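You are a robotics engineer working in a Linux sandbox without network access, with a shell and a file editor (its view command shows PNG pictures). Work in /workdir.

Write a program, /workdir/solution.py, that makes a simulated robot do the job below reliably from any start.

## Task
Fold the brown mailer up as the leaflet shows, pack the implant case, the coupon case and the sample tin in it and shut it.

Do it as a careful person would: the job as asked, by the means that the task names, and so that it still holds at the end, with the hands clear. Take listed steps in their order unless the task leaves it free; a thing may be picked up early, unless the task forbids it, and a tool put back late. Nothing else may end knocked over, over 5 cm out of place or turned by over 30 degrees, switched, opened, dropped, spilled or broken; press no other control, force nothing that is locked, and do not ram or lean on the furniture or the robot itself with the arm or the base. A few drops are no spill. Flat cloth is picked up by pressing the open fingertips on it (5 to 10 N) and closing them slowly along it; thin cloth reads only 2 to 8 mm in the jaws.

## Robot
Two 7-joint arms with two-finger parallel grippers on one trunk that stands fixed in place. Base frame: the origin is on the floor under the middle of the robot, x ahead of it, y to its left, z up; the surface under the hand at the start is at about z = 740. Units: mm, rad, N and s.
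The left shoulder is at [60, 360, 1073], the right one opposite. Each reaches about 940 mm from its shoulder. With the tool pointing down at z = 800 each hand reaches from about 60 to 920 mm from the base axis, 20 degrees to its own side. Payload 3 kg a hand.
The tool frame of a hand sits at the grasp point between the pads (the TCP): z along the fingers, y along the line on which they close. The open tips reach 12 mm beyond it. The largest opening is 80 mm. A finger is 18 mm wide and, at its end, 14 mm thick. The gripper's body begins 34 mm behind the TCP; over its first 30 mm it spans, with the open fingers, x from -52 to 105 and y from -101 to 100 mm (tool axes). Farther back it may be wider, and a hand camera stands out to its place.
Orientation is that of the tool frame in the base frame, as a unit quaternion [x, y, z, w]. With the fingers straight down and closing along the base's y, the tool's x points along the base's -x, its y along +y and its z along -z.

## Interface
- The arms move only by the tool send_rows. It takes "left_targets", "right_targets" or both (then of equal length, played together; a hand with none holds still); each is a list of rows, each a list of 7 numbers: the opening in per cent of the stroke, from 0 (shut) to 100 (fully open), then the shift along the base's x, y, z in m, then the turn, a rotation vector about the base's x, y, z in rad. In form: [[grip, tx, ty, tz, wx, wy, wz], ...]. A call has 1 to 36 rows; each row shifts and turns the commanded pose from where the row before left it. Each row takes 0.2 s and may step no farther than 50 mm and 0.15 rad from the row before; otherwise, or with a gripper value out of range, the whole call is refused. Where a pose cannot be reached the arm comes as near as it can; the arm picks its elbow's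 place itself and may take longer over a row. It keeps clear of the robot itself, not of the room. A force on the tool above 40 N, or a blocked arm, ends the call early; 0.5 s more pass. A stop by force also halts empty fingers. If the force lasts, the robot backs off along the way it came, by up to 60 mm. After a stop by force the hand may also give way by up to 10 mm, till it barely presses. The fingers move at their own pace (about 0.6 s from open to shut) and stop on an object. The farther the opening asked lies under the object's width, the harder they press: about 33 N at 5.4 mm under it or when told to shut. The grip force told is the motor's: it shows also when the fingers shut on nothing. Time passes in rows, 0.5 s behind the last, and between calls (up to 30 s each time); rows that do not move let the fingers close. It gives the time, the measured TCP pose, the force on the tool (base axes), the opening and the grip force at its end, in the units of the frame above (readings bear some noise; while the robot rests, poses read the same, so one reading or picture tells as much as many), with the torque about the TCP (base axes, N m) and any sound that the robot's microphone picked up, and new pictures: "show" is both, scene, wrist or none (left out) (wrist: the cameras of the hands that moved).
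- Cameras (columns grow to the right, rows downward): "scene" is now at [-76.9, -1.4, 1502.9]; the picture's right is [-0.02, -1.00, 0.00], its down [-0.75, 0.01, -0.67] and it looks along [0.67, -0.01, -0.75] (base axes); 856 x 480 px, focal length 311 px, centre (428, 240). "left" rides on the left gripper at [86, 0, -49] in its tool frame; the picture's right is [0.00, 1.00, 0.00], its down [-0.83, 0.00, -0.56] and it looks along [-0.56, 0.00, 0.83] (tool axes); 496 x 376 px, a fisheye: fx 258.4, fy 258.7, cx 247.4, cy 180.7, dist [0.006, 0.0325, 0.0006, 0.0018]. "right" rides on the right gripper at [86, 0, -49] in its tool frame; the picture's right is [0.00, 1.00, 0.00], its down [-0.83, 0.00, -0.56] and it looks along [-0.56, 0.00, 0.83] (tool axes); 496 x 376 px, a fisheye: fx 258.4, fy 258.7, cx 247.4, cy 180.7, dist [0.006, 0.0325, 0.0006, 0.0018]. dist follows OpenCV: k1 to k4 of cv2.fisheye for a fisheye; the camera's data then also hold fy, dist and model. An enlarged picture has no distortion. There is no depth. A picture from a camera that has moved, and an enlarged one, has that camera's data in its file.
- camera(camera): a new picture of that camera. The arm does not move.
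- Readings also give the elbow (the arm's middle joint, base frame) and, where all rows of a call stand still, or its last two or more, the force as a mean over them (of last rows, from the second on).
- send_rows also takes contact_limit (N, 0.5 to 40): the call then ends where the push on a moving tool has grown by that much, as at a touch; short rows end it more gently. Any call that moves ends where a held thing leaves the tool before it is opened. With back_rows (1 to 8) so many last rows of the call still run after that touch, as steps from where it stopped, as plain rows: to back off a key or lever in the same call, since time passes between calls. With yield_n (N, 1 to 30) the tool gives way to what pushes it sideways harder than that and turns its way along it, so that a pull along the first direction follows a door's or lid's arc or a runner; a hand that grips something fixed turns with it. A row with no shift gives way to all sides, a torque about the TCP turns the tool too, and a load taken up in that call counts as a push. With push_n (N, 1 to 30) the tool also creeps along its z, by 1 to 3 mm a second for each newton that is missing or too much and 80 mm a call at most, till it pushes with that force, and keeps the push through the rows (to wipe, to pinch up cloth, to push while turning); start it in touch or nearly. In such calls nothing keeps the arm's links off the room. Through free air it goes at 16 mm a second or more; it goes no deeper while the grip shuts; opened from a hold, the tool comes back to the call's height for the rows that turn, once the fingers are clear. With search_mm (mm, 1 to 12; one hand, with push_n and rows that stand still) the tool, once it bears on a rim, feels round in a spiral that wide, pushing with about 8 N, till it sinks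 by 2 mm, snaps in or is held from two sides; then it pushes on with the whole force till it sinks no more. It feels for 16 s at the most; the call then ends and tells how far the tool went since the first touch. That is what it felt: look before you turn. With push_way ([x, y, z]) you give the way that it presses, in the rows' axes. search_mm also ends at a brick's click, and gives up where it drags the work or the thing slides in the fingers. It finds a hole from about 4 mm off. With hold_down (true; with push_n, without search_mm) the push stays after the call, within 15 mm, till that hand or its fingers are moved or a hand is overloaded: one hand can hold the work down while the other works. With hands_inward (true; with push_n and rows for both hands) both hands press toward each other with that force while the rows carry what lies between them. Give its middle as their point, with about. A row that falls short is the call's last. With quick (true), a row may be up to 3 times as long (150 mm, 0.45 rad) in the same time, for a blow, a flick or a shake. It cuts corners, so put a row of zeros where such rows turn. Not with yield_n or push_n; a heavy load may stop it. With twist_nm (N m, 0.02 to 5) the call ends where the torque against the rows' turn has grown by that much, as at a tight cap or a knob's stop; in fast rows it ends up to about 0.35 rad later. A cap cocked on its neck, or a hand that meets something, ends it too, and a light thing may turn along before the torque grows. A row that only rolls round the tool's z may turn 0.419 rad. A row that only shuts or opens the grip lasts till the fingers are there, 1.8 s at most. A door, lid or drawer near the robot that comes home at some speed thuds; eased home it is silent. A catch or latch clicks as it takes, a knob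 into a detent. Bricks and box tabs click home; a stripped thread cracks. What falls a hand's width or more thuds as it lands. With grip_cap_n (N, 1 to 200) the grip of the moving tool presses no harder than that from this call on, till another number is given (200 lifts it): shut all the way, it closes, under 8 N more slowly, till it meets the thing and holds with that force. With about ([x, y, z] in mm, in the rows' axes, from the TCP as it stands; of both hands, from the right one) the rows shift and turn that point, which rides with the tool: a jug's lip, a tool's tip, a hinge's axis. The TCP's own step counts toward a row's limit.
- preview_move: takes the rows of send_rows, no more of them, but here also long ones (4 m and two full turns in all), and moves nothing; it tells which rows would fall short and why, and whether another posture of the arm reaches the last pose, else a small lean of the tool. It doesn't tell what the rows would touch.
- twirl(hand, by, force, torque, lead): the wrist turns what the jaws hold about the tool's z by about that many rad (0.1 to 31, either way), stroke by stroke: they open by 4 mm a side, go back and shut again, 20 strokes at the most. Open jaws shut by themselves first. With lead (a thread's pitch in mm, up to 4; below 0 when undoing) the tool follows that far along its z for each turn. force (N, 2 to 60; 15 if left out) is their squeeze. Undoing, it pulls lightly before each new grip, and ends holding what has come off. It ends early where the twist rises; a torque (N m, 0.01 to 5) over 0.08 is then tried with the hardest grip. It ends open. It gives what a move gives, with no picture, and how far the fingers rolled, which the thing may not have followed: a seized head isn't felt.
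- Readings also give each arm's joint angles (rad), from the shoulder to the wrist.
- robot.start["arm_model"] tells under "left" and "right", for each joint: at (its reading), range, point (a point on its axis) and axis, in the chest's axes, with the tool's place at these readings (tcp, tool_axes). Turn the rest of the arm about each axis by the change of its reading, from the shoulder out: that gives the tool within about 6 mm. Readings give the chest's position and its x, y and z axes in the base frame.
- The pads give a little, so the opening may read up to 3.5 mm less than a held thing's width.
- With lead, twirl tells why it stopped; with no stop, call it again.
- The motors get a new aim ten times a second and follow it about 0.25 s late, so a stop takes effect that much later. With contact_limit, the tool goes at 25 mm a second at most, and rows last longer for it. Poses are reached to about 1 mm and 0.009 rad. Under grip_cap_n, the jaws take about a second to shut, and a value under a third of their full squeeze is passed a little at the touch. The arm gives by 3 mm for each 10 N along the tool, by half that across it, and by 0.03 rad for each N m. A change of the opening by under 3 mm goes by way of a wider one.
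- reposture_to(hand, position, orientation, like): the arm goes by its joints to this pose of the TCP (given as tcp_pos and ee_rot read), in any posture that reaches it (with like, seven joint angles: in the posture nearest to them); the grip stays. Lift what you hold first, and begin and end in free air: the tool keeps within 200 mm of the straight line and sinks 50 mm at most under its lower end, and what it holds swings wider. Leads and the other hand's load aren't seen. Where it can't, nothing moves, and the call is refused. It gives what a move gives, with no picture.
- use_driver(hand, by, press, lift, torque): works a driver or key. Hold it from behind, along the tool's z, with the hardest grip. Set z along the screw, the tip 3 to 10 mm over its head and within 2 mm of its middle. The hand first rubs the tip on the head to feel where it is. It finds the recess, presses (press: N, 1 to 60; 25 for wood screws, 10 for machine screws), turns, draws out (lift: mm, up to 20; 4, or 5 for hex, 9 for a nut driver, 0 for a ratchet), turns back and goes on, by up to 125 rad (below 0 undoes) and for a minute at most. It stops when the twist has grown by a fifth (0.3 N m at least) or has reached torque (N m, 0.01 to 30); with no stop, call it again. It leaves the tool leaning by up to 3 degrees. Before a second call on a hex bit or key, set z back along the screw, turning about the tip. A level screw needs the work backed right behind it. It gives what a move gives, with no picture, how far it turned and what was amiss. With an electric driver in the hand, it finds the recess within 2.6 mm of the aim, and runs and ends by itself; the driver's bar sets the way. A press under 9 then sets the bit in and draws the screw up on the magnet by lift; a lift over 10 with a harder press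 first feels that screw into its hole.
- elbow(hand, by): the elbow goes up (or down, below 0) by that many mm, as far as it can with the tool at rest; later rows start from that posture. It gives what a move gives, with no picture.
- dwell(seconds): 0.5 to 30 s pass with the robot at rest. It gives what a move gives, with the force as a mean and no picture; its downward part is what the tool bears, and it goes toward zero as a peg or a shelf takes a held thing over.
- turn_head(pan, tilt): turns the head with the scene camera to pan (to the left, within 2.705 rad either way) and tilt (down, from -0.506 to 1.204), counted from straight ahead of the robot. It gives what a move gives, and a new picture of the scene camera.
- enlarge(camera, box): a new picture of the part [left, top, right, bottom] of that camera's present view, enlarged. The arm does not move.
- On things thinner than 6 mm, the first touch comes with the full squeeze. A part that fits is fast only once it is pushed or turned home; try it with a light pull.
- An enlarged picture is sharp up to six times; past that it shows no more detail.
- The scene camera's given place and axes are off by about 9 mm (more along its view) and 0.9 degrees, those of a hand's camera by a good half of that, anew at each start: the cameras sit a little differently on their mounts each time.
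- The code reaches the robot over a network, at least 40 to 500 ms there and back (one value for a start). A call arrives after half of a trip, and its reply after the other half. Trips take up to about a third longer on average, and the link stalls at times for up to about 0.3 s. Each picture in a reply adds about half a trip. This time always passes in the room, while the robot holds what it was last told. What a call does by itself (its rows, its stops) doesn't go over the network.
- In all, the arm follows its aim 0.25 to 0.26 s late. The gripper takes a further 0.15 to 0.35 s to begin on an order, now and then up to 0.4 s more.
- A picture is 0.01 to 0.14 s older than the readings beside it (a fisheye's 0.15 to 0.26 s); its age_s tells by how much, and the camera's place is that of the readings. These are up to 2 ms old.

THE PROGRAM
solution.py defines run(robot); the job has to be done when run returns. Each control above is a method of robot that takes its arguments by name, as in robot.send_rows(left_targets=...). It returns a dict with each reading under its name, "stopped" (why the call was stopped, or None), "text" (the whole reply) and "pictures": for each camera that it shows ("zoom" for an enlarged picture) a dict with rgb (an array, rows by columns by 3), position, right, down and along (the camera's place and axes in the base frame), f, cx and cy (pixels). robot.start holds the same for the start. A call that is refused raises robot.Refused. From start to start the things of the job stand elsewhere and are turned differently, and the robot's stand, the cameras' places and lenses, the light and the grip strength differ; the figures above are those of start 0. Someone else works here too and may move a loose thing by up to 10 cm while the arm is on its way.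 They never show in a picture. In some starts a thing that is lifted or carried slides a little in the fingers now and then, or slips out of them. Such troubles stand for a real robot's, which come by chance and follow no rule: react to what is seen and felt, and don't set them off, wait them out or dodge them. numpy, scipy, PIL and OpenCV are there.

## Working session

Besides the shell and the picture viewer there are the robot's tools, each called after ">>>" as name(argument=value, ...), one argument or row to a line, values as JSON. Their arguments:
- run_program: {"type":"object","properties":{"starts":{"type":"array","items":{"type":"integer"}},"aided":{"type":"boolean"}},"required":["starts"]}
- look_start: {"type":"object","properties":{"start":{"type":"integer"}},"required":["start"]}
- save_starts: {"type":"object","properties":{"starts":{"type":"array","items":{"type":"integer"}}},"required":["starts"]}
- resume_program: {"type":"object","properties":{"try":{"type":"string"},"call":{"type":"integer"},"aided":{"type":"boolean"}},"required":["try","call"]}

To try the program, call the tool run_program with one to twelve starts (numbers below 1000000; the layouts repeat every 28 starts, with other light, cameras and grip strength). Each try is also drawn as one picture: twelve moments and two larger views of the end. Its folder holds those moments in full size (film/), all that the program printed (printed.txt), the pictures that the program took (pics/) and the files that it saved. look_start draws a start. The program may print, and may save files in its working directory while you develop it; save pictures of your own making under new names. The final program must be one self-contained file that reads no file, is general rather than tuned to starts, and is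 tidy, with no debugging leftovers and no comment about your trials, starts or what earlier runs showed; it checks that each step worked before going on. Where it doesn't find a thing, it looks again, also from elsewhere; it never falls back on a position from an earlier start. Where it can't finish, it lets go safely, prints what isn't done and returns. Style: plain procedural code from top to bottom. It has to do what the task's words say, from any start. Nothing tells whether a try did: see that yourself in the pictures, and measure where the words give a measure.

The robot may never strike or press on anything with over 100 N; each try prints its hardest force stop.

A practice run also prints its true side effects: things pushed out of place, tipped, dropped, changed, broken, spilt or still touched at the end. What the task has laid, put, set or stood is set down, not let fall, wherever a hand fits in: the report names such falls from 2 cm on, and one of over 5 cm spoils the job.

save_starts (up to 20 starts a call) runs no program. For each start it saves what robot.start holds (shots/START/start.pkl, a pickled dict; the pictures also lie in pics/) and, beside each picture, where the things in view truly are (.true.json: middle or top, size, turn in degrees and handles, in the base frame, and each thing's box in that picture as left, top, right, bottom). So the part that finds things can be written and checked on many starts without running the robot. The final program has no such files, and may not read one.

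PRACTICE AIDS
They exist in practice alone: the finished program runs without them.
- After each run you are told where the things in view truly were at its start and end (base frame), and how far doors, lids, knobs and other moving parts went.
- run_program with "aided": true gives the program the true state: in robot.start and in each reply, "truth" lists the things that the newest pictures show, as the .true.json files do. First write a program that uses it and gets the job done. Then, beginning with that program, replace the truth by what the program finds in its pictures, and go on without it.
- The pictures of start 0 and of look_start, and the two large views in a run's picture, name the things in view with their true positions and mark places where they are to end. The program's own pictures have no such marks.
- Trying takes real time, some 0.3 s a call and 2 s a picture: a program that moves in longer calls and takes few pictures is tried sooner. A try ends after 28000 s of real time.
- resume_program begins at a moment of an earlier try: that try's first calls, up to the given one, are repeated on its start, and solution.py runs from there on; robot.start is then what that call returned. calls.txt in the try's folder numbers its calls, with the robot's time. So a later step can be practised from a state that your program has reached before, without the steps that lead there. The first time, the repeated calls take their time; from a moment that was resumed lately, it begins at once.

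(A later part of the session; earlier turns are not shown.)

>>> run_program(
  starts=[14,42,15,43,44,88,112],
  aided=true,
)

```text
start 14: the program ran to its end; ended at 250 s after 112 calls; force stops 0; side effects: none; picture: runs/118_start14/film.png
truly, at the start (base frame, mm): brown mailer middle [587.0, 42.0, 741.0], turned -120.0 degrees; implant case middle [548.0, 445.0, 749.0], turned -176.0 degrees; brown mailer inside top [591.0, 40.0, 743.0], turned -120.0 degrees; coupon case middle [675.0, -370.0, 748.0], turned -68.0 degrees; sample tin middle [691.0, -259.0, 749.0], turned 29.0 degrees; brown mailer left front ear middle [570.0, 181.0, 741.0], turned to -0.0 degrees (shut 90.0, open 0.0); brown mailer left wall top middle [670.0, 186.0, 741.0], turned to -0.0 degrees (shut 90.0, open 0.0); brown mailer left outer wall middle [651.0, 153.0, 741.0], turned to -0.0 degrees (shut 90.0, open 0.0); brown mailer left inner wall middle [688.0, 218.0, 741.0], turned to -0.0 degrees (shut 90.0, open 0.0); brown mailer right inner wall middle [487.0, -135.0, 741.0], turned to -0.0 degrees (shut 90.0, open 0.0); brown mailer left back ear middle [717.0, 98.0, 741.0], turned to 0.0 degrees (shut 90.0, open 0.0); brown mailer right wall top middle [505.0, -103.0, 741.0], turned to -0.0 degrees (shut 90.0, open 0.0); brown mailer front wall middle [513.0, 84.0, 741.0], turned to 0.0 degrees (shut 90.0, open 0.0); brown mailer right outer wall middle [524.0, -70.0, 741.0], turned to -0.0 degrees (shut 90.0, open 0.0); brown mailer right back ear middle [605.0, -98.0, 741.0], turned to 0.0 degrees (shut 90.0, open 0.0); brown mailer back wall middle [662.0, -1.0, 741.0], turned to -0.0 degrees (shut 90.0, open 0.0)
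truly, at the end (base frame, mm): brown mailer middle [506.0, 0.0, 741.0], turned -90.0 degrees; implant case middle [548.0, 445.0, 749.0], turned -176.0 degrees; brown mailer inside top [510.0, 0.0, 743.0], turned -90.0 degrees; coupon case middle [675.0, -370.0, 748.0], turned -68.0 degrees; sample tin middle [691.0, -259.0, 749.0], turned 29.0 degrees; brown mailer right inner wall middle [506.0, -202.0, 742.0], turned to -0.0 degrees (shut 90.0, open 0.0); brown mailer left inner wall middle [505.0, 203.0, 742.0], turned to 0.0 degrees (shut 90.0, open 0.0); brown mailer left wall top middle [505.0, 166.0, 742.0], turned to 0.0 degrees (shut 90.0, open 0.0); brown mailer right wall top middle [506.0, -166.0, 742.0], turned to 1.2 degrees (shut 90.0, open 0.0); brown mailer right front ear middle [448.0, -112.0, 774.0], turned to -11.4 degrees (shut 90.0, open 0.0); brown mailer left front ear middle [448.0, 112.0, 774.0], turned to -11.4 degrees (shut 90.0, open 0.0); brown mailer left outer wall middle [505.0, 128.0, 742.0], turned to 0.3 degrees (shut 90.0, open 0.0); brown mailer right outer wall middle [506.0, -128.0, 742.0], turned to 0.0 degrees (shut 90.0, open 0.0); brown mailer left back ear middle [574.0, 113.0, 770.0], turned to -1.2 degrees (shut 90.0, open 0.0); brown mailer right back ear middle [574.0, -112.0, 770.0], turned to -1.2 degrees (shut 90.0, open 0.0); brown mailer left lid wing middle [640.0, 108.0, 810.0], turned to -0.2 degrees (shut 90.0, open 0.0)
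truly, parts that move: brown mailer left front ear turns from 90 (shut) to 0 (open) degrees: -0 at the start, -30.5 to 1.3 on the way, -11.4 at the end; brown mailer left wall top turns from 90 (shut) to 0 (open) degrees: -0 at the start, -0 to -0 on the way, 0 at the end; brown mailer left outer wall turns from 90 (shut) to 0 (open) degrees: -0 at the start, -0.1 to 0.3 on the way, 0.3 at the end; brown mailer left inner wall turns from 90 (shut) to 0 (open) degrees: -0 at the start, -0 to -0 on the way, 0 at the end; brown mailer right inner wall turns from 90 (shut) to 0 (open) degrees: -0 at the start, -0 to -0 on the way, -0 at the end; brown mailer left back ear turns from 90 (shut) to 0 (open) degrees: 0 at the start, -2.7 to 0.1 on the way, -1.2 at the end; brown mailer right wall top turns from 90 (shut) to 0 (open) degrees: -0 at the start, -0 to 3.7 on the way, 1.2 at the end; brown mailer front wall turns from 90 (shut) to 0 (open) degrees: 0 at the start, -5.7 to 149.9 on the way, 87.1 at the end
Not done: I could not fold the left back ear (dev stop), nor do the steps after it.

start 42: the program ran to its end; ended at 244 s after 113 calls; force stops 0; side effects: none; picture: runs/118_start42/film.png
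truly, at the start (base frame, mm): brown mailer middle [587.0, 42.0, 741.0], turned -120.0 degrees; implant case middle [548.0, 445.0, 749.0], turned -176.0 degrees; brown mailer inside top [591.0, 40.0, 743.0], turned -120.0 degrees; coupon case middle [675.0, -370.0, 748.0], turned -68.0 degrees; sample tin middle [691.0, -259.0, 749.0], turned 29.0 degrees; brown mailer left inner wall middle [688.0, 218.0, 741.0], turned to -0.0 degrees (shut 90.0, open 0.0); brown mailer left wall top middle [670.0, 186.0, 741.0], turned to -0.0 degrees (shut 90.0, open 0.0); brown mailer left front ear middle [570.0, 181.0, 741.0], turned to -0.0 degrees (shut 90.0, open 0.0); brown mailer left outer wall middle [651.0, 153.0, 741.0], turned to -0.0 degrees (shut 90.0, open 0.0); brown mailer left back ear middle [717.0, 98.0, 741.0], turned to 0.0 degrees (shut 90.0, open 0.0); brown mailer front wall middle [513.0, 84.0, 741.0], turned to 0.0 degrees (shut 90.0, open 0.0); brown mailer back wall middle [662.0, -1.0, 741.0], turned to -0.0 degrees (shut 90.0, open 0.0); brown mailer right lid wing middle [682.0, -136.0, 741.0], turned to 0.0 degrees (shut 90.0, open 0.0); brown mailer left lid wing middle [788.0, 51.0, 741.0], turned to 0.0 degrees (shut 90.0, open 0.0); brown mailer right back ear middle [605.0, -98.0, 741.0], turned to 0.0 degrees (shut 90.0, open 0.0); brown mailer right inner wall middle [487.0, -135.0, 741.0], turned to -0.0 degrees (shut 90.0, open 0.0)
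truly, at the end (base frame, mm): brown mailer middle [507.0, -2.0, 742.0], turned -90.0 degrees; implant case middle [548.0, 445.0, 749.0], turned -176.0 degrees; brown mailer inside top [511.0, -2.0, 743.0], turned -90.0 degrees; coupon case middle [675.0, -370.0, 748.0], turned -68.0 degrees; sample tin middle [691.0, -259.0, 749.0], turned 29.0 degrees; brown mailer right inner wall middle [507.0, -205.0, 742.0], turned to -0.0 degrees (shut 90.0, open 0.0); brown mailer left inner wall middle [506.0, 201.0, 742.0], turned to -0.0 degrees (shut 90.0, open 0.0); brown mailer right wall top middle [507.0, -168.0, 742.0], turned to 1.2 degrees (shut 90.0, open 0.0); brown mailer left wall top middle [507.0, 164.0, 742.0], turned to 0.0 degrees (shut 90.0, open 0.0); brown mailer right front ear middle [449.0, -114.0, 774.0], turned to -11.1 degrees (shut 90.0, open 0.0); brown mailer left front ear middle [449.0, 110.0, 774.0], turned to -11.1 degrees (shut 90.0, open 0.0); brown mailer right outer wall middle [507.0, -130.0, 742.0], turned to 0.0 degrees (shut 90.0, open 0.0); brown mailer left outer wall middle [507.0, 126.0, 742.0], turned to 0.1 degrees (shut 90.0, open 0.0); brown mailer right back ear middle [576.0, -115.0, 769.0], turned to -1.1 degrees (shut 90.0, open 0.0); brown mailer left back ear middle [576.0, 111.0, 769.0], turned to -1.1 degrees (shut 90.0, open 0.0); brown mailer right lid wing middle [643.0, -109.0, 807.0], turned to 0.1 degrees (shut 90.0, open 0.0)
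truly, parts that move: brown mailer left inner wall turns from 90 (shut) to 0 (open) degrees: -0 at the start, -0 to -0 on the way, -0 at the end; brown mailer left wall top turns from 90 (shut) to 0 (open) degrees: -0 at the start, -0 to -0 on the way, 0 at the end; brown mailer left front ear turns from 90 (shut) to 0 (open) degrees: -0 at the start, -30 to 1 on the way, -11.1 at the end; brown mailer left outer wall turns from 90 (shut) to 0 (open) degrees: -0 at the start, -0.2 to 0.1 on the way, 0.1 at the end; brown mailer left back ear turns from 90 (shut) to 0 (open) degrees: 0 at the start, -3.5 to 0.1 on the way, -1.1 at the end; brown mailer front wall turns from 90 (shut) to 0 (open) degrees: 0 at the start, -6.1 to 149.8 on the way, 86.8 at the end; brown mailer back wall turns from 90 (shut) to 0 (open) degrees: -0 at the start, -2.7 to 138.6 on the way, 58.2 at the end; brown mailer right lid wing turns from 90 (shut) to 0 (open) degrees: 0 at the start, 0 to 0.1 on the way, 0.1 at the end
Not done: I could not fold the left back ear (dev stop), nor do the steps after it.

start 15: the program ran to its end; ended at 388 s after 189 calls; force stops 0; side effects: none; picture: runs/118_start15/film.png
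truly, at the start (base frame, mm): brown mailer middle [595.0, 55.0, 741.0], turned 111.0 degrees; implant case middle [649.0, 331.0, 749.0], turned 44.0 degrees; brown mailer inside top [592.0, 53.0, 743.0], turned 111.0 degrees; coupon case middle [487.0, -258.0, 748.0], turned -10.0 degrees; sample tin middle [592.0, -224.0, 749.0], turned 104.0 degrees; brown mailer left inner wall middle [669.0, -134.0, 741.0], turned to -0.0 degrees (shut 90.0, open 0.0); brown mailer left back ear middle [558.0, -81.0, 741.0], turned to 0.0 degrees (shut 90.0, open 0.0); brown mailer left lid wing middle [476.0, -107.0, 741.0], turned to 0.0 degrees (shut 90.0, open 0.0); brown mailer left wall top middle [656.0, -100.0, 741.0], turned to -0.0 degrees (shut 90.0, open 0.0); brown mailer left outer wall middle [642.0, -64.0, 741.0], turned to -0.0 degrees (shut 90.0, open 0.0); brown mailer right front ear middle [633.0, 190.0, 741.0], turned to -0.0 degrees (shut 90.0, open 0.0); brown mailer right wall top middle [535.0, 209.0, 741.0], turned to -0.0 degrees (shut 90.0, open 0.0); brown mailer right outer wall middle [549.0, 174.0, 741.0], turned to -0.0 degrees (shut 90.0, open 0.0); brown mailer right inner wall middle [522.0, 244.0, 741.0], turned to -0.0 degrees (shut 90.0, open 0.0); brown mailer front wall middle [675.0, 86.0, 741.0], turned to 0.0 degrees (shut 90.0, open 0.0); brown mailer left front ear middle [715.0, -20.0, 741.0], turned to -0.0 degrees (shut 90.0, open 0.0)
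truly, at the end (base frame, mm): brown mailer middle [489.0, 2.0, 741.0], turned -90.0 degrees; implant case middle [649.0, 331.0, 749.0], turned 44.0 degrees; brown mailer inside top [493.0, 2.0, 743.0], turned -90.0 degrees; coupon case middle [495.0, -360.0, 748.0], turned -1.0 degrees; sample tin middle [636.0, -331.0, 749.0], turned 103.0 degrees; brown mailer left inner wall middle [488.0, 205.0, 742.0], turned to -0.0 degrees (shut 90.0, open 0.0); brown mailer right inner wall middle [490.0, -201.0, 742.0], turned to -0.0 degrees (shut 90.0, open 0.0); brown mailer left wall top middle [488.0, 168.0, 742.0], turned to 0.0 degrees (shut 90.0, open 0.0); brown mailer right wall top middle [490.0, -164.0, 742.0], turned to 1.1 degrees (shut 90.0, open 0.0); brown mailer left front ear middle [431.0, 114.0, 774.0], turned to -10.1 degrees (shut 90.0, open 0.0); brown mailer right front ear middle [432.0, -111.0, 774.0], turned to -10.1 degrees (shut 90.0, open 0.0); brown mailer left outer wall middle [488.0, 130.0, 742.0], turned to 0.0 degrees (shut 90.0, open 0.0); brown mailer right outer wall middle [490.0, -126.0, 742.0], turned to 0.0 degrees (shut 90.0, open 0.0); brown mailer left back ear middle [558.0, 115.0, 769.0], turned to -1.2 degrees (shut 90.0, open 0.0); brown mailer right back ear middle [559.0, -111.0, 769.0], turned to -1.2 degrees (shut 90.0, open 0.0); brown mailer left lid wing middle [626.0, 110.0, 807.0], turned to -0.2 degrees (shut 90.0, open 0.0)
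truly, parts that move: brown mailer left inner wall turns from 90 (shut) to 0 (open) degrees: -0 at the start, -0 to -0 on the way, -0 at the end; brown mailer left back ear turns from 90 (shut) to 0 (open) degrees: 0 at the start, -2.1 to 0.2 on the way, -1.2 at the end; brown mailer left lid wing turns from 90 (shut) to 0 (open) degrees: 0 at the start, -2 to 0 on the way, -0.2 at the end; brown mailer left wall top turns from 90 (shut) to 0 (open) degrees: -0 at the start, -0 to -0 on the way, 0 at the end; brown mailer left outer wall turns from 90 (shut) to 0 (open) degrees: -0 at the start, -0.1 to 0.1 on the way, 0 at the end; brown mailer right front ear turns from 90 (shut) to 0 (open) degrees: -0 at the start, -28.2 to 0.7 on the way, -10.1 at the end; brown mailer right wall top turns from 90 (shut) to 0 (open) degrees: -0 at the start, -0 to 2.6 on the way, 1.1 at the end; brown mailer right outer wall turns from 90 (shut) to 0 (open) degrees: -0 at the start, -0.2 to 2.1 on the way, 0 at the end
Not done: I could not fold the left back ear (dev stop), nor do the steps after it.

start 43: the program ran to its end; ended at 379 s after 192 calls; force stops 0; side effects: none; picture: runs/118_start43/film.png
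truly, at the start (base frame, mm): brown mailer middle [596.0, 55.0, 741.0], turned 111.0 degrees; implant case middle [649.0, 331.0, 749.0], turned 44.0 degrees; brown mailer inside top [592.0, 53.0, 743.0], turned 111.0 degrees; coupon case middle [487.0, -258.0, 748.0], turned -10.0 degrees; sample tin middle [592.0, -224.0, 749.0], turned 104.0 degrees; brown mailer right inner wall middle [522.0, 244.0, 741.0], turned to -0.0 degrees (shut 90.0, open 0.0); brown mailer right wall top middle [535.0, 209.0, 741.0], turned to -0.0 degrees (shut 90.0, open 0.0); brown mailer left lid wing middle [476.0, -107.0, 741.0], turned to 0.0 degrees (shut 90.0, open 0.0); brown mailer right front ear middle [633.0, 190.0, 741.0], turned to -0.0 degrees (shut 90.0, open 0.0); brown mailer right outer wall middle [549.0, 174.0, 741.0], turned to -0.0 degrees (shut 90.0, open 0.0); brown mailer left back ear middle [558.0, -81.0, 741.0], turned to 0.0 degrees (shut 90.0, open 0.0); brown mailer left inner wall middle [669.0, -134.0, 741.0], turned to -0.0 degrees (shut 90.0, open 0.0); brown mailer left wall top middle [656.0, -100.0, 741.0], turned to -0.0 degrees (shut 90.0, open 0.0); brown mailer left outer wall middle [642.0, -65.0, 741.0], turned to -0.0 degrees (shut 90.0, open 0.0); brown mailer lid middle [437.0, -7.0, 741.0], turned to -0.0 degrees (shut 90.0, open 0.0); brown mailer right back ear middle [476.0, 129.0, 741.0], turned to 0.0 degrees (shut 90.0, open 0.0)
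truly, at the end (base frame, mm): brown mailer middle [491.0, -1.0, 742.0], turned -90.0 degrees; implant case middle [649.0, 331.0, 749.0], turned 44.0 degrees; brown mailer inside top [495.0, 0.0, 743.0], turned -90.0 degrees; coupon case middle [478.0, -360.0, 748.0], turned -1.0 degrees; sample tin middle [636.0, -330.0, 749.0], turned 104.0 degrees; brown mailer right inner wall middle [492.0, -203.0, 742.0], turned to -0.0 degrees (shut 90.0, open 0.0); brown mailer left inner wall middle [490.0, 202.0, 742.0], turned to -0.0 degrees (shut 90.0, open 0.0); brown mailer right wall top middle [491.0, -166.0, 742.0], turned to 0.6 degrees (shut 90.0, open 0.0); brown mailer left wall top middle [490.0, 165.0, 742.0], turned to 0.1 degrees (shut 90.0, open 0.0); brown mailer right front ear middle [433.0, -113.0, 774.0], turned to -11.5 degrees (shut 90.0, open 0.0); brown mailer left front ear middle [432.0, 111.0, 774.0], turned to -11.5 degrees (shut 90.0, open 0.0); brown mailer right outer wall middle [491.0, -129.0, 742.0], turned to 0.0 degrees (shut 90.0, open 0.0); brown mailer left outer wall middle [490.0, 128.0, 742.0], turned to 0.0 degrees (shut 90.0, open 0.0); brown mailer right back ear middle [562.0, -113.0, 769.0], turned to -1.2 degrees (shut 90.0, open 0.0); brown mailer left back ear middle [560.0, 112.0, 769.0], turned to -1.3 degrees (shut 90.0, open 0.0); brown mailer left lid wing middle [629.0, 108.0, 806.0], turned to -0.1 degrees (shut 90.0, open 0.0)
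truly, parts that move: brown mailer right inner wall turns from 90 (shut) to 0 (open) degrees: -0 at the start, -0 to -0 on the way, -0 at the end; brown mailer right wall top turns from 90 (shut) to 0 (open) degrees: -0 at the start, -0 to 3 on the way, 0.6 at the end; brown mailer left lid wing turns from 90 (shut) to 0 (open) degrees: 0 at the start, -1.7 to 0 on the way, -0.1 at the end; brown mailer right front ear turns from 90 (shut) to 0 (open) degrees: -0 at the start, -30.8 to 0.1 on the way, -11.5 at the end; brown mailer right outer wall turns from 90 (shut) to 0 (open) degrees: -0 at the start, -0.2 to 2.5 on the way, 0 at the end; brown mailer left back ear turns from 90 (shut) to 0 (open) degrees: 0 at the start, -1.8 to 0.5 on the way, -1.3 at the end; brown mailer left inner wall turns from 90 (shut) to 0 (open) degrees: -0 at the start, -0 to -0 on the way, -0 at the end; brown mailer left wall top turns from 90 (shut) to 0 (open) degrees: -0 at the start, -0 to 0.1 on the way, 0.1 at the end
Not done: I could not fold the left back ear (dev stop), nor do the steps after it.

start 44: the program ran to its end; ended at 294 s after 136 calls; force stops 0; side effects: none; picture: runs/118_start44/film.png
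truly, at the start (base frame, mm): brown mailer middle [534.0, -100.0, 741.0], turned 34.0 degrees; implant case middle [395.0, 359.0, 749.0], turned 67.0 degrees; brown mailer inside top [532.0, -96.0, 743.0], turned 34.0 degrees; coupon case middle [483.0, -375.0, 748.0], turned 116.0 degrees; sample tin middle [569.0, -398.0, 749.0], turned -66.0 degrees; brown mailer left front ear middle [488.0, -233.0, 741.0], turned to -0.0 degrees (shut 90.0, open 0.0); brown mailer right inner wall middle [702.0, 14.0, 741.0], turned to -0.0 degrees (shut 90.0, open 0.0); brown mailer right back ear middle [580.0, 33.0, 741.0], turned to 0.0 degrees (shut 90.0, open 0.0); brown mailer right wall top middle [671.0, -7.0, 741.0], turned to -0.0 degrees (shut 90.0, open 0.0); brown mailer right lid wing middle [527.0, 101.0, 741.0], turned to 0.0 degrees (shut 90.0, open 0.0); brown mailer right outer wall middle [640.0, -28.0, 741.0], turned to -0.0 degrees (shut 90.0, open 0.0); brown mailer left wall top middle [397.0, -193.0, 741.0], turned to -0.0 degrees (shut 90.0, open 0.0); brown mailer left inner wall middle [366.0, -214.0, 741.0], turned to -0.0 degrees (shut 90.0, open 0.0); leaflet middle [885.0, -30.0, 873.0], turned -90.0 degrees; brown mailer left outer wall middle [428.0, -172.0, 741.0], turned to -0.0 degrees (shut 90.0, open 0.0); brown mailer front wall middle [582.0, -171.0, 741.0], turned to 0.0 degrees (shut 90.0, open 0.0)
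truly, at the end (base frame, mm): brown mailer middle [493.0, 0.0, 741.0], turned -90.0 degrees; implant case middle [395.0, 359.0, 749.0], turned 67.0 degrees; brown mailer inside top [497.0, 0.0, 743.0], turned -90.0 degrees; coupon case middle [483.0, -375.0, 748.0], turned 116.0 degrees; sample tin middle [569.0, -398.0, 749.0], turned -66.0 degrees; brown mailer right inner wall middle [493.0, -203.0, 742.0], turned to -0.0 degrees (shut 90.0, open 0.0); brown mailer left inner wall middle [492.0, 202.0, 742.0], turned to 0.0 degrees (shut 90.0, open 0.0); brown mailer right wall top middle [493.0, -166.0, 742.0], turned to 0.9 degrees (shut 90.0, open 0.0); brown mailer left wall top middle [492.0, 166.0, 742.0], turned to 0.4 degrees (shut 90.0, open 0.0); brown mailer right front ear middle [435.0, -112.0, 774.0], turned to -14.2 degrees (shut 90.0, open 0.0); brown mailer left front ear middle [434.0, 112.0, 774.0], turned to -14.2 degrees (shut 90.0, open 0.0); brown mailer right outer wall middle [493.0, -128.0, 742.0], turned to 0.0 degrees (shut 90.0, open 0.0); brown mailer left outer wall middle [493.0, 128.0, 742.0], turned to 0.1 degrees (shut 90.0, open 0.0); brown mailer right back ear middle [562.0, -113.0, 769.0], turned to -1.2 degrees (shut 90.0, open 0.0); brown mailer left back ear middle [562.0, 113.0, 769.0], turned to -1.2 degrees (shut 90.0, open 0.0); brown mailer right lid wing middle [630.0, -107.0, 807.0], turned to 0.0 degrees (shut 90.0, open 0.0)
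truly, parts that move: brown mailer left front ear turns from 90 (shut) to 0 (open) degrees: -0 at the start, -34.9 to 0.4 on the way, -14.2 at the end; brown mailer right inner wall turns from 90 (shut) to 0 (open) degrees: -0 at the start, -0 to -0 on the way, -0 at the end; brown mailer right back ear turns from 90 (shut) to 0 (open) degrees: 0 at the start, -5.2 to 1.4 on the way, -1.2 at the end; brown mailer right wall top turns from 90 (shut) to 0 (open) degrees: -0 at the start, -0 to 1.9 on the way, 0.9 at the end; brown mailer right lid wing turns from 90 (shut) to 0 (open) degrees: 0 at the start, 0 to 0 on the way, 0 at the end; brown mailer right outer wall turns from 90 (shut) to 0 (open) degrees: -0 at the start, -0.1 to 3.1 on the way, 0 at the end; brown mailer left wall top turns from 90 (shut) to 0 (open) degrees: -0 at the start, -0 to 0.5 on the way, 0.4 at the end; brown mailer left inner wall turns from 90 (shut) to 0 (open) degrees: -0 at the start, -0 to -0 on the way, 0 at the end
Not done: I could not fold the left back ear (dev stop), nor do the steps after it.

start 88: the program ran to its end; ended at 326 s after 165 calls; force stops 0; side effects: none; picture: runs/118_start88/film.png
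truly, at the start (base frame, mm): brown mailer middle [414.0, 40.0, 741.0], turned -64.0 degrees; implant case middle [417.0, 318.0, 749.0], turned -158.0 degrees; brown mailer inside top [418.0, 41.0, 743.0], turned -64.0 degrees; coupon case middle [356.0, -284.0, 748.0], turned 89.0 degrees; sample tin middle [401.0, -400.0, 749.0], turned -127.0 degrees; brown mailer lid middle [568.0, 114.0, 741.0], turned to -0.0 degrees (shut 90.0, open 0.0); brown mailer tuck flap middle [640.0, 149.0, 741.0], turned to -0.0 degrees (shut 90.0, open 0.0); brown mailer back wall middle [492.0, 77.0, 741.0], turned to -0.0 degrees (shut 90.0, open 0.0); brown mailer right lid wing middle [614.0, 17.0, 741.0], turned to 0.0 degrees (shut 90.0, open 0.0); brown mailer left lid wing middle [520.0, 210.0, 741.0], turned to 0.0 degrees (shut 90.0, open 0.0); brown mailer right inner wall middle [502.0, -143.0, 741.0], turned to -0.0 degrees (shut 90.0, open 0.0); brown mailer right back ear middle [539.0, -25.0, 741.0], turned to 0.0 degrees (shut 90.0, open 0.0); brown mailer left back ear middle [441.0, 178.0, 741.0], turned to 0.0 degrees (shut 90.0, open 0.0); leaflet middle [827.0, 6.0, 873.0], turned -96.0 degrees; brown mailer right wall top middle [486.0, -110.0, 741.0], turned to -0.0 degrees (shut 90.0, open 0.0); brown mailer right front ear middle [387.0, -98.0, 741.0], turned to -0.0 degrees (shut 90.0, open 0.0)
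truly, at the end (base frame, mm): brown mailer middle [490.0, 3.0, 741.0], turned -90.0 degrees; implant case middle [412.0, 435.0, 749.0], turned 180.0 degrees; brown mailer inside top [494.0, 3.0, 743.0], turned -90.0 degrees; coupon case middle [512.0, -344.0, 748.0], turned 0.0 degrees; sample tin middle [401.0, -400.0, 749.0], turned -127.0 degrees; brown mailer left inner wall middle [490.0, 206.0, 742.0], turned to -0.0 degrees (shut 90.0, open 0.0); brown mailer right inner wall middle [491.0, -200.0, 742.0], turned to 0.2 degrees (shut 90.0, open 0.0); brown mailer left wall top middle [490.0, 169.0, 742.0], turned to 0.0 degrees (shut 90.0, open 0.0); brown mailer right wall top middle [491.0, -163.0, 742.0], turned to 0.2 degrees (shut 90.0, open 0.0); brown mailer left front ear middle [432.0, 115.0, 774.0], turned to -11.3 degrees (shut 90.0, open 0.0); brown mailer right front ear middle [433.0, -110.0, 774.0], turned to -11.3 degrees (shut 90.0, open 0.0); brown mailer left outer wall middle [490.0, 131.0, 742.0], turned to 0.4 degrees (shut 90.0, open 0.0); brown mailer right outer wall middle [491.0, -125.0, 742.0], turned to 0.0 degrees (shut 90.0, open 0.0); brown mailer left back ear middle [559.0, 116.0, 770.0], turned to -1.2 degrees (shut 90.0, open 0.0); brown mailer right back ear middle [559.0, -110.0, 770.0], turned to -1.2 degrees (shut 90.0, open 0.0); brown mailer left lid wing middle [625.0, 111.0, 808.0], turned to 0.4 degrees (shut 90.0, open 0.0)
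truly, parts that move: brown mailer lid turns from 90 (shut) to 0 (open) degrees: -0 at the start, -103.2 to 10.9 on the way, -51.1 at the end; brown mailer tuck flap turns from 90 (shut) to 0 (open) degrees: -0 at the start, -0 to 4 on the way, 1 at the end; brown mailer back wall turns from 90 (shut) to 0 (open) degrees: -0 at the start, -1.7 to 139.6 on the way, 59.5 at the end; brown mailer right lid wing turns from 90 (shut) to 0 (open) degrees: 0 at the start, 0 to 0.2 on the way, 0.1 at the end; brown mailer left lid wing turns from 90 (shut) to 0 (open) degrees: 0 at the start, -0.2 to 0.4 on the way, 0.4 at the end; brown mailer right inner wall turns from 90 (shut) to 0 (open) degrees: -0 at the start, -0 to 0.3 on the way, 0.2 at the end; brown mailer right back ear turns from 90 (shut) to 0 (open) degrees: 0 at the start, -5.7 to 1 on the way, -1.2 at the end; brown mailer left back ear turns from 90 (shut) to 0 (open) degrees: 0 at the start, -5 to 1.2 on the way, -1.2 at the end
Not done: I could not fold the left back ear (dev stop), nor do the steps after it.

start 112: the program ran to its end; ended at 449 s after 183 calls; force stops 0; side effects: none; picture: runs/118_start112/film.png
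truly, at the start (base frame, mm): brown mailer middle [606.0, -51.0, 741.0], turned -137.0 degrees; implant case middle [514.0, 335.0, 749.0], turned -148.0 degrees; brown mailer inside top [608.0, -54.0, 743.0], turned -137.0 degrees; coupon case middle [526.0, -368.0, 748.0], turned -28.0 degrees; sample tin middle [550.0, -275.0, 749.0], turned -90.0 degrees; brown mailer right inner wall middle [457.0, -189.0, 741.0], turned to -0.0 degrees (shut 90.0, open 0.0); brown mailer right wall top middle [484.0, -164.0, 741.0], turned to -0.0 degrees (shut 90.0, open 0.0); brown mailer right outer wall middle [512.0, -138.0, 741.0], turned to -0.0 degrees (shut 90.0, open 0.0); brown mailer right back ear middle [580.0, -190.0, 741.0], turned to 0.0 degrees (shut 90.0, open 0.0); brown mailer left front ear middle [631.0, 87.0, 741.0], turned to -0.0 degrees (shut 90.0, open 0.0); brown mailer left inner wall middle [754.0, 86.0, 741.0], turned to -0.0 degrees (shut 90.0, open 0.0); brown mailer left wall top middle [727.0, 61.0, 741.0], turned to -0.0 degrees (shut 90.0, open 0.0); brown mailer left outer wall middle [699.0, 36.0, 741.0], turned to -0.0 degrees (shut 90.0, open 0.0); brown mailer right lid wing middle [642.0, -249.0, 741.0], turned to 0.0 degrees (shut 90.0, open 0.0); brown mailer right front ear middle [465.0, -66.0, 741.0], turned to -0.0 degrees (shut 90.0, open 0.0); brown mailer front wall middle [547.0, 11.0, 741.0], turned to 0.0 degrees (shut 90.0, open 0.0)
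truly, at the end (base frame, mm): brown mailer middle [491.0, 0.0, 741.0], turned -90.0 degrees; implant case middle [644.0, 360.0, 749.0], turned 180.0 degrees; brown mailer inside top [495.0, 0.0, 743.0], turned -90.0 degrees; coupon case middle [526.0, -368.0, 748.0], turned -28.0 degrees; sample tin middle [685.0, -360.0, 749.0], turned -86.0 degrees; brown mailer left inner wall middle [491.0, 203.0, 742.0], turned to -0.0 degrees (shut 90.0, open 0.0); brown mailer right inner wall middle [491.0, -203.0, 742.0], turned to -0.0 degrees (shut 90.0, open 0.0); brown mailer left wall top middle [491.0, 166.0, 742.0], turned to 0.0 degrees (shut 90.0, open 0.0); brown mailer right wall top middle [491.0, -166.0, 742.0], turned to 0.5 degrees (shut 90.0, open 0.0); brown mailer left front ear middle [433.0, 112.0, 774.0], turned to -14.3 degrees (shut 90.0, open 0.0); brown mailer right front ear middle [433.0, -112.0, 774.0], turned to -14.3 degrees (shut 90.0, open 0.0); brown mailer left outer wall middle [491.0, 128.0, 742.0], turned to 0.3 degrees (shut 90.0, open 0.0); brown mailer right outer wall middle [491.0, -128.0, 742.0], turned to 0.0 degrees (shut 90.0, open 0.0); brown mailer left back ear middle [559.0, 112.0, 770.0], turned to -1.3 degrees (shut 90.0, open 0.0); brown mailer right back ear middle [559.0, -113.0, 770.0], turned to -1.3 degrees (shut 90.0, open 0.0); brown mailer right lid wing middle [626.0, -108.0, 808.0], turned to 0.1 degrees (shut 90.0, open 0.0)
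truly, parts that move: brown mailer right inner wall turns from 90 (shut) to 0 (open) degrees: -0 at the start, -0.1 to -0 on the way, -0 at the end; brown mailer right wall top turns from 90 (shut) to 0 (open) degrees: -0 at the start, -0 to 2.8 on the way, 0.5 at the end; brown mailer right outer wall turns from 90 (shut) to 0 (open) degrees: -0 at the start, -0.1 to 3.8 on the way, 0 at the end; brown mailer right back ear turns from 90 (shut) to 0 (open) degrees: 0 at the start, -2.6 to 1.1 on the way, -1.3 at the end; brown mailer left front ear turns from 90 (shut) to 0 (open) degrees: -0 at the start, -33.9 to 1.3 on the way, -14.3 at the end; brown mailer left inner wall turns from 90 (shut) to 0 (open) degrees: -0 at the start, -0 to -0 on the way, -0 at the end; brown mailer left wall top turns from 90 (shut) to 0 (open) degrees: -0 at the start, -0 to 0.1 on the way, 0 at the end; brown mailer left outer wall turns from 90 (shut) to 0 (open) degrees: -0 at the start, -0 to 0.3 on the way, 0.3 at the end
Trying to slide the blank to the table's edge: a move was stopped (stopped in row 9 (right hand): the held thing left the tool; the commanded pose is now the measured one).
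Not done: I could not fold the left back ear (dev stop), nor do the steps after it.
```

```bash
cd /workdir && ./sm 118 | head -80; wc -l src/*.py
```

```text
#### runs/118_start112
== step 1 find the blank and the things call 0 
== step 2 slide the blank to the table's edge call 14 
 share 0.84/390 at 606 -52 -137 err u-0.9 v-0.7 yaw0.2 
#28 set_down:1011  > ["stopped in row 3 (left hand): the force on the tool changed by as much as was asked; the commanded pose now lies on the row's line, as far along as th"]
#43 carry_low:1006  > ['stopped in row 9 (right hand): the held thing left the tool; the commanded pose is now the measured one']
 !! TROUBLE a move was stopped (stopped in row 9 (right hand): the held thing left the tool; the commanded pose is now the measured one)
 share 0.84/390 at 606 -52 -137 err u-0.9 v-0.7 yaw0.2 
 share 0.84/390 at 606 -52 -137 err u-0.9 v-0.7 yaw0.2 
#61 set_down:1011  > ["stopped in row 3 (right hand): the force on the tool changed by as much as was asked; the commanded pose now lies on the row's line, as far along as t"]
#76 push_blank:1146  > ["stopped in row 12 (right hand): the force on the tool changed by as much as was asked; the commanded pose now lies on the row's line, as far along as "]
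 share 0.84/402 at 559 -9 -120 err u-0.3 v-0.9 yaw0.4 
 share 0.85/253 at 475 52 -91 err u-0.4 v0.3 yaw-0.0 
 share 0.87/252 at 473 53 -91 err u0.0 v1.1 yaw-0.4 
 share 0.85/420 at 472 53 -91 err u0.5 v-0.1 yaw-0.3 
== step 3 start the back crease call 111 
 share 0.85/419 at 472 53 -91 err u0.5 v0.0 yaw-0.3 
 share 0.86/310 at 472 54 -91 err u-0.4 v0.8 yaw-0.3 B=21/22
== step 4 fold the front wall call 124 
 share 0.86/321 at 473 53 -90 err u0.5 v0.7 yaw0.2 B=20/22
 share 0.84/301 at 480 54 -92 err u-0.1 v-0.3 yaw-0.3 F=89/93 B=20/21 eFL=-14/0 eFR=-14/0
== step 5 raise the back wall call 148 
 share 0.86/382 at 480 54 -91 err u-0.4 v0.5 yaw0.4 F=89/93 B=42/44 eFL=-14/0 eFR=-14/0
== step 6 fold the back wall call 155 
 share 0.85/299 at 476 54 -90 err u0.4 v0.4 yaw0.3 F=89/94 B=65/63 Lid=-50/-48 eFL=-14/0 eFR=-14/0
== step 7 slide the mailer in from the edge call 169 
 share 0.84/424 at 491 -0 -90 err u-0.1 v0.3 yaw0.1 eFL=-14/0 eFR=-14/0
== step 8 fold the left back ear call 183 
#### runs/118_start14
== step 1 find the blank and the things call 0 
== step 2 slide the blank to the table's edge call 14 
 share 0.84/390 at 587 41 -120 err u-0.7 v-0.1 yaw-0.2 
 share 0.87/262 at 513 99 -91 err u0.1 v0.8 yaw0.1 
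 share 0.87/260 at 511 100 -91 err u0.1 v0.7 yaw-0.4 
 share 0.86/422 at 511 101 -91 err u-0.1 v0.9 yaw-0.3 
== step 3 start the back crease call 40 
 share 0.85/420 at 511 101 -91 err u-0.1 v0.9 yaw-0.3 
 share 0.87/283 at 512 102 -91 err u0.2 v1.2 yaw0.6 B=20/20
== step 4 fold the front wall call 53 
 share 0.85/304 at 511 102 -91 err u0.1 v0.6 yaw0.7 B=20/20
 share 0.84/296 at 519 102 -92 err u0.6 v0.6 yaw0.1 F=87/93 B=20/19 eFL=-11/0 eFR=-11/0
== step 5 raise the back wall call 77 
 share 0.85/350 at 519 101 -92 err u0.4 v-0.0 yaw0.0 F=87/94 B=40/41 eFL=-11/0 eFR=-11/0
== step 6 fold the back wall call 84 
 share 0.86/300 at 516 102 -91 err u0.7 v1.0 yaw0.3 F=87/94 B=64/62 Lid=-50/-47 eFL=-11/0 eFR=-11/0
== step 7 slide the mailer in from the edge call 98 
 share 0.85/423 at 505 0 -90 err u0.3 v1.3 yaw-0.0 eFL=-11/0 eFR=-11/0
== step 8 fold the left back ear call 112 
#### runs/118_start15
== step 1 find the blank and the things call 0 
== step 2 slide the blank to the table's edge call 14 
 share 0.86/428 at 594 54 -249 err u0.7 v-1.0 yaw359.9 
#28 set_down:1011  > ["stopped in row 3 (right hand): the force on the tool changed by as much as was asked; the commanded pose now lies on the row's line, as far along as t"]
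#45 set_down:1011  > ["stopped in row 3 (right hand): the force on the tool changed by as much as was asked; the commanded pose now lies on the row's line, as far along as t"]
 share 0.84/396 at 572 41 -233 err u0.1 v-0.8 yaw360.2 
 share 0.82/278 at 502 -1 -179 err u-1.1 v-0.9 yaw-0.3 
 share 0.83/534 at 501 -1 -179 err u-1.1 v-0.7 yaw-0.3 
 share 0.87/215 at 421 25 -92 err u-0.5 v0.3 yaw-0.0 
 share 0.85/419 at 421 24 -92 err u-0.8 v1.1 yaw-0.1 
== step 3 start the back crease call 118 
 share 0.86/420 at 421 24 -92 err u-0.8 v1.1 yaw-0.2 
 share 0.88/315 at 421 25 -92 err u-1.0 v1.0 yaw-0.1 B=20/20
== step 4 fold the front wall call 131 
 share 0.85/331 at 421 25 -92 err u-0.1 v1.1 yaw-0.1 B=19/19
 share 0.85/298 at 427 25 -93 err u-0.5 v0.2 yaw-0.0 F=86/93 B=19/19 eFL=-10/0 eFR=-10/0
== step 5 raise the back wall call 154 
 share 0.86/384 at 426 25 -93 err u-0.4 v0.7 yaw-0.2 F=86/93 B=42/43 Lid=1/3 eFL=-10/0 eFR=-10/0
== step 6 fold the back wall call 161 
 share 0.84/293 at 422 25 -92 err u-0.1 v0.2 yaw-0.4 F=86/93 B=62/62 Lid=-48/-47 eFL=-10/0 eFR=-10/0
== step 7 slide the mailer in from the edge call 175 
 share 0.85/420 at 489 1 -90 err u-1.1 v0.3 yaw-0.3 eFL=-10/0 eFR=-10/0
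== step 8 fold the left back ear call 189 
#### runs/118_start42
== step 1 find the blank and the things call 0 
== step 2 slide the blank to the table's edge call 14 
 share 0.85/384 at 587 41 -120 err u-0.6 v-0.7 yaw-0.3 
 share 0.87/259 at 513 99 -91 err u-0.9 v0.6 yaw0.0 
 share 0.87/253 at 511 101 -90 err u-0.7 v0.9 yaw0.4 
 share 0.84/422 at 511 102 -90 err u-0.1 v-0.2 yaw0.5 
== step 3 start the back crease call 40 
  488 src/a_base.py
  282 src/b_vision.py
  290 src/c_items.py
  620 src/d_steps.py
   63 src/e_run.py
   87 src/hook.py
   19 src/t1.py
 1849 total
```

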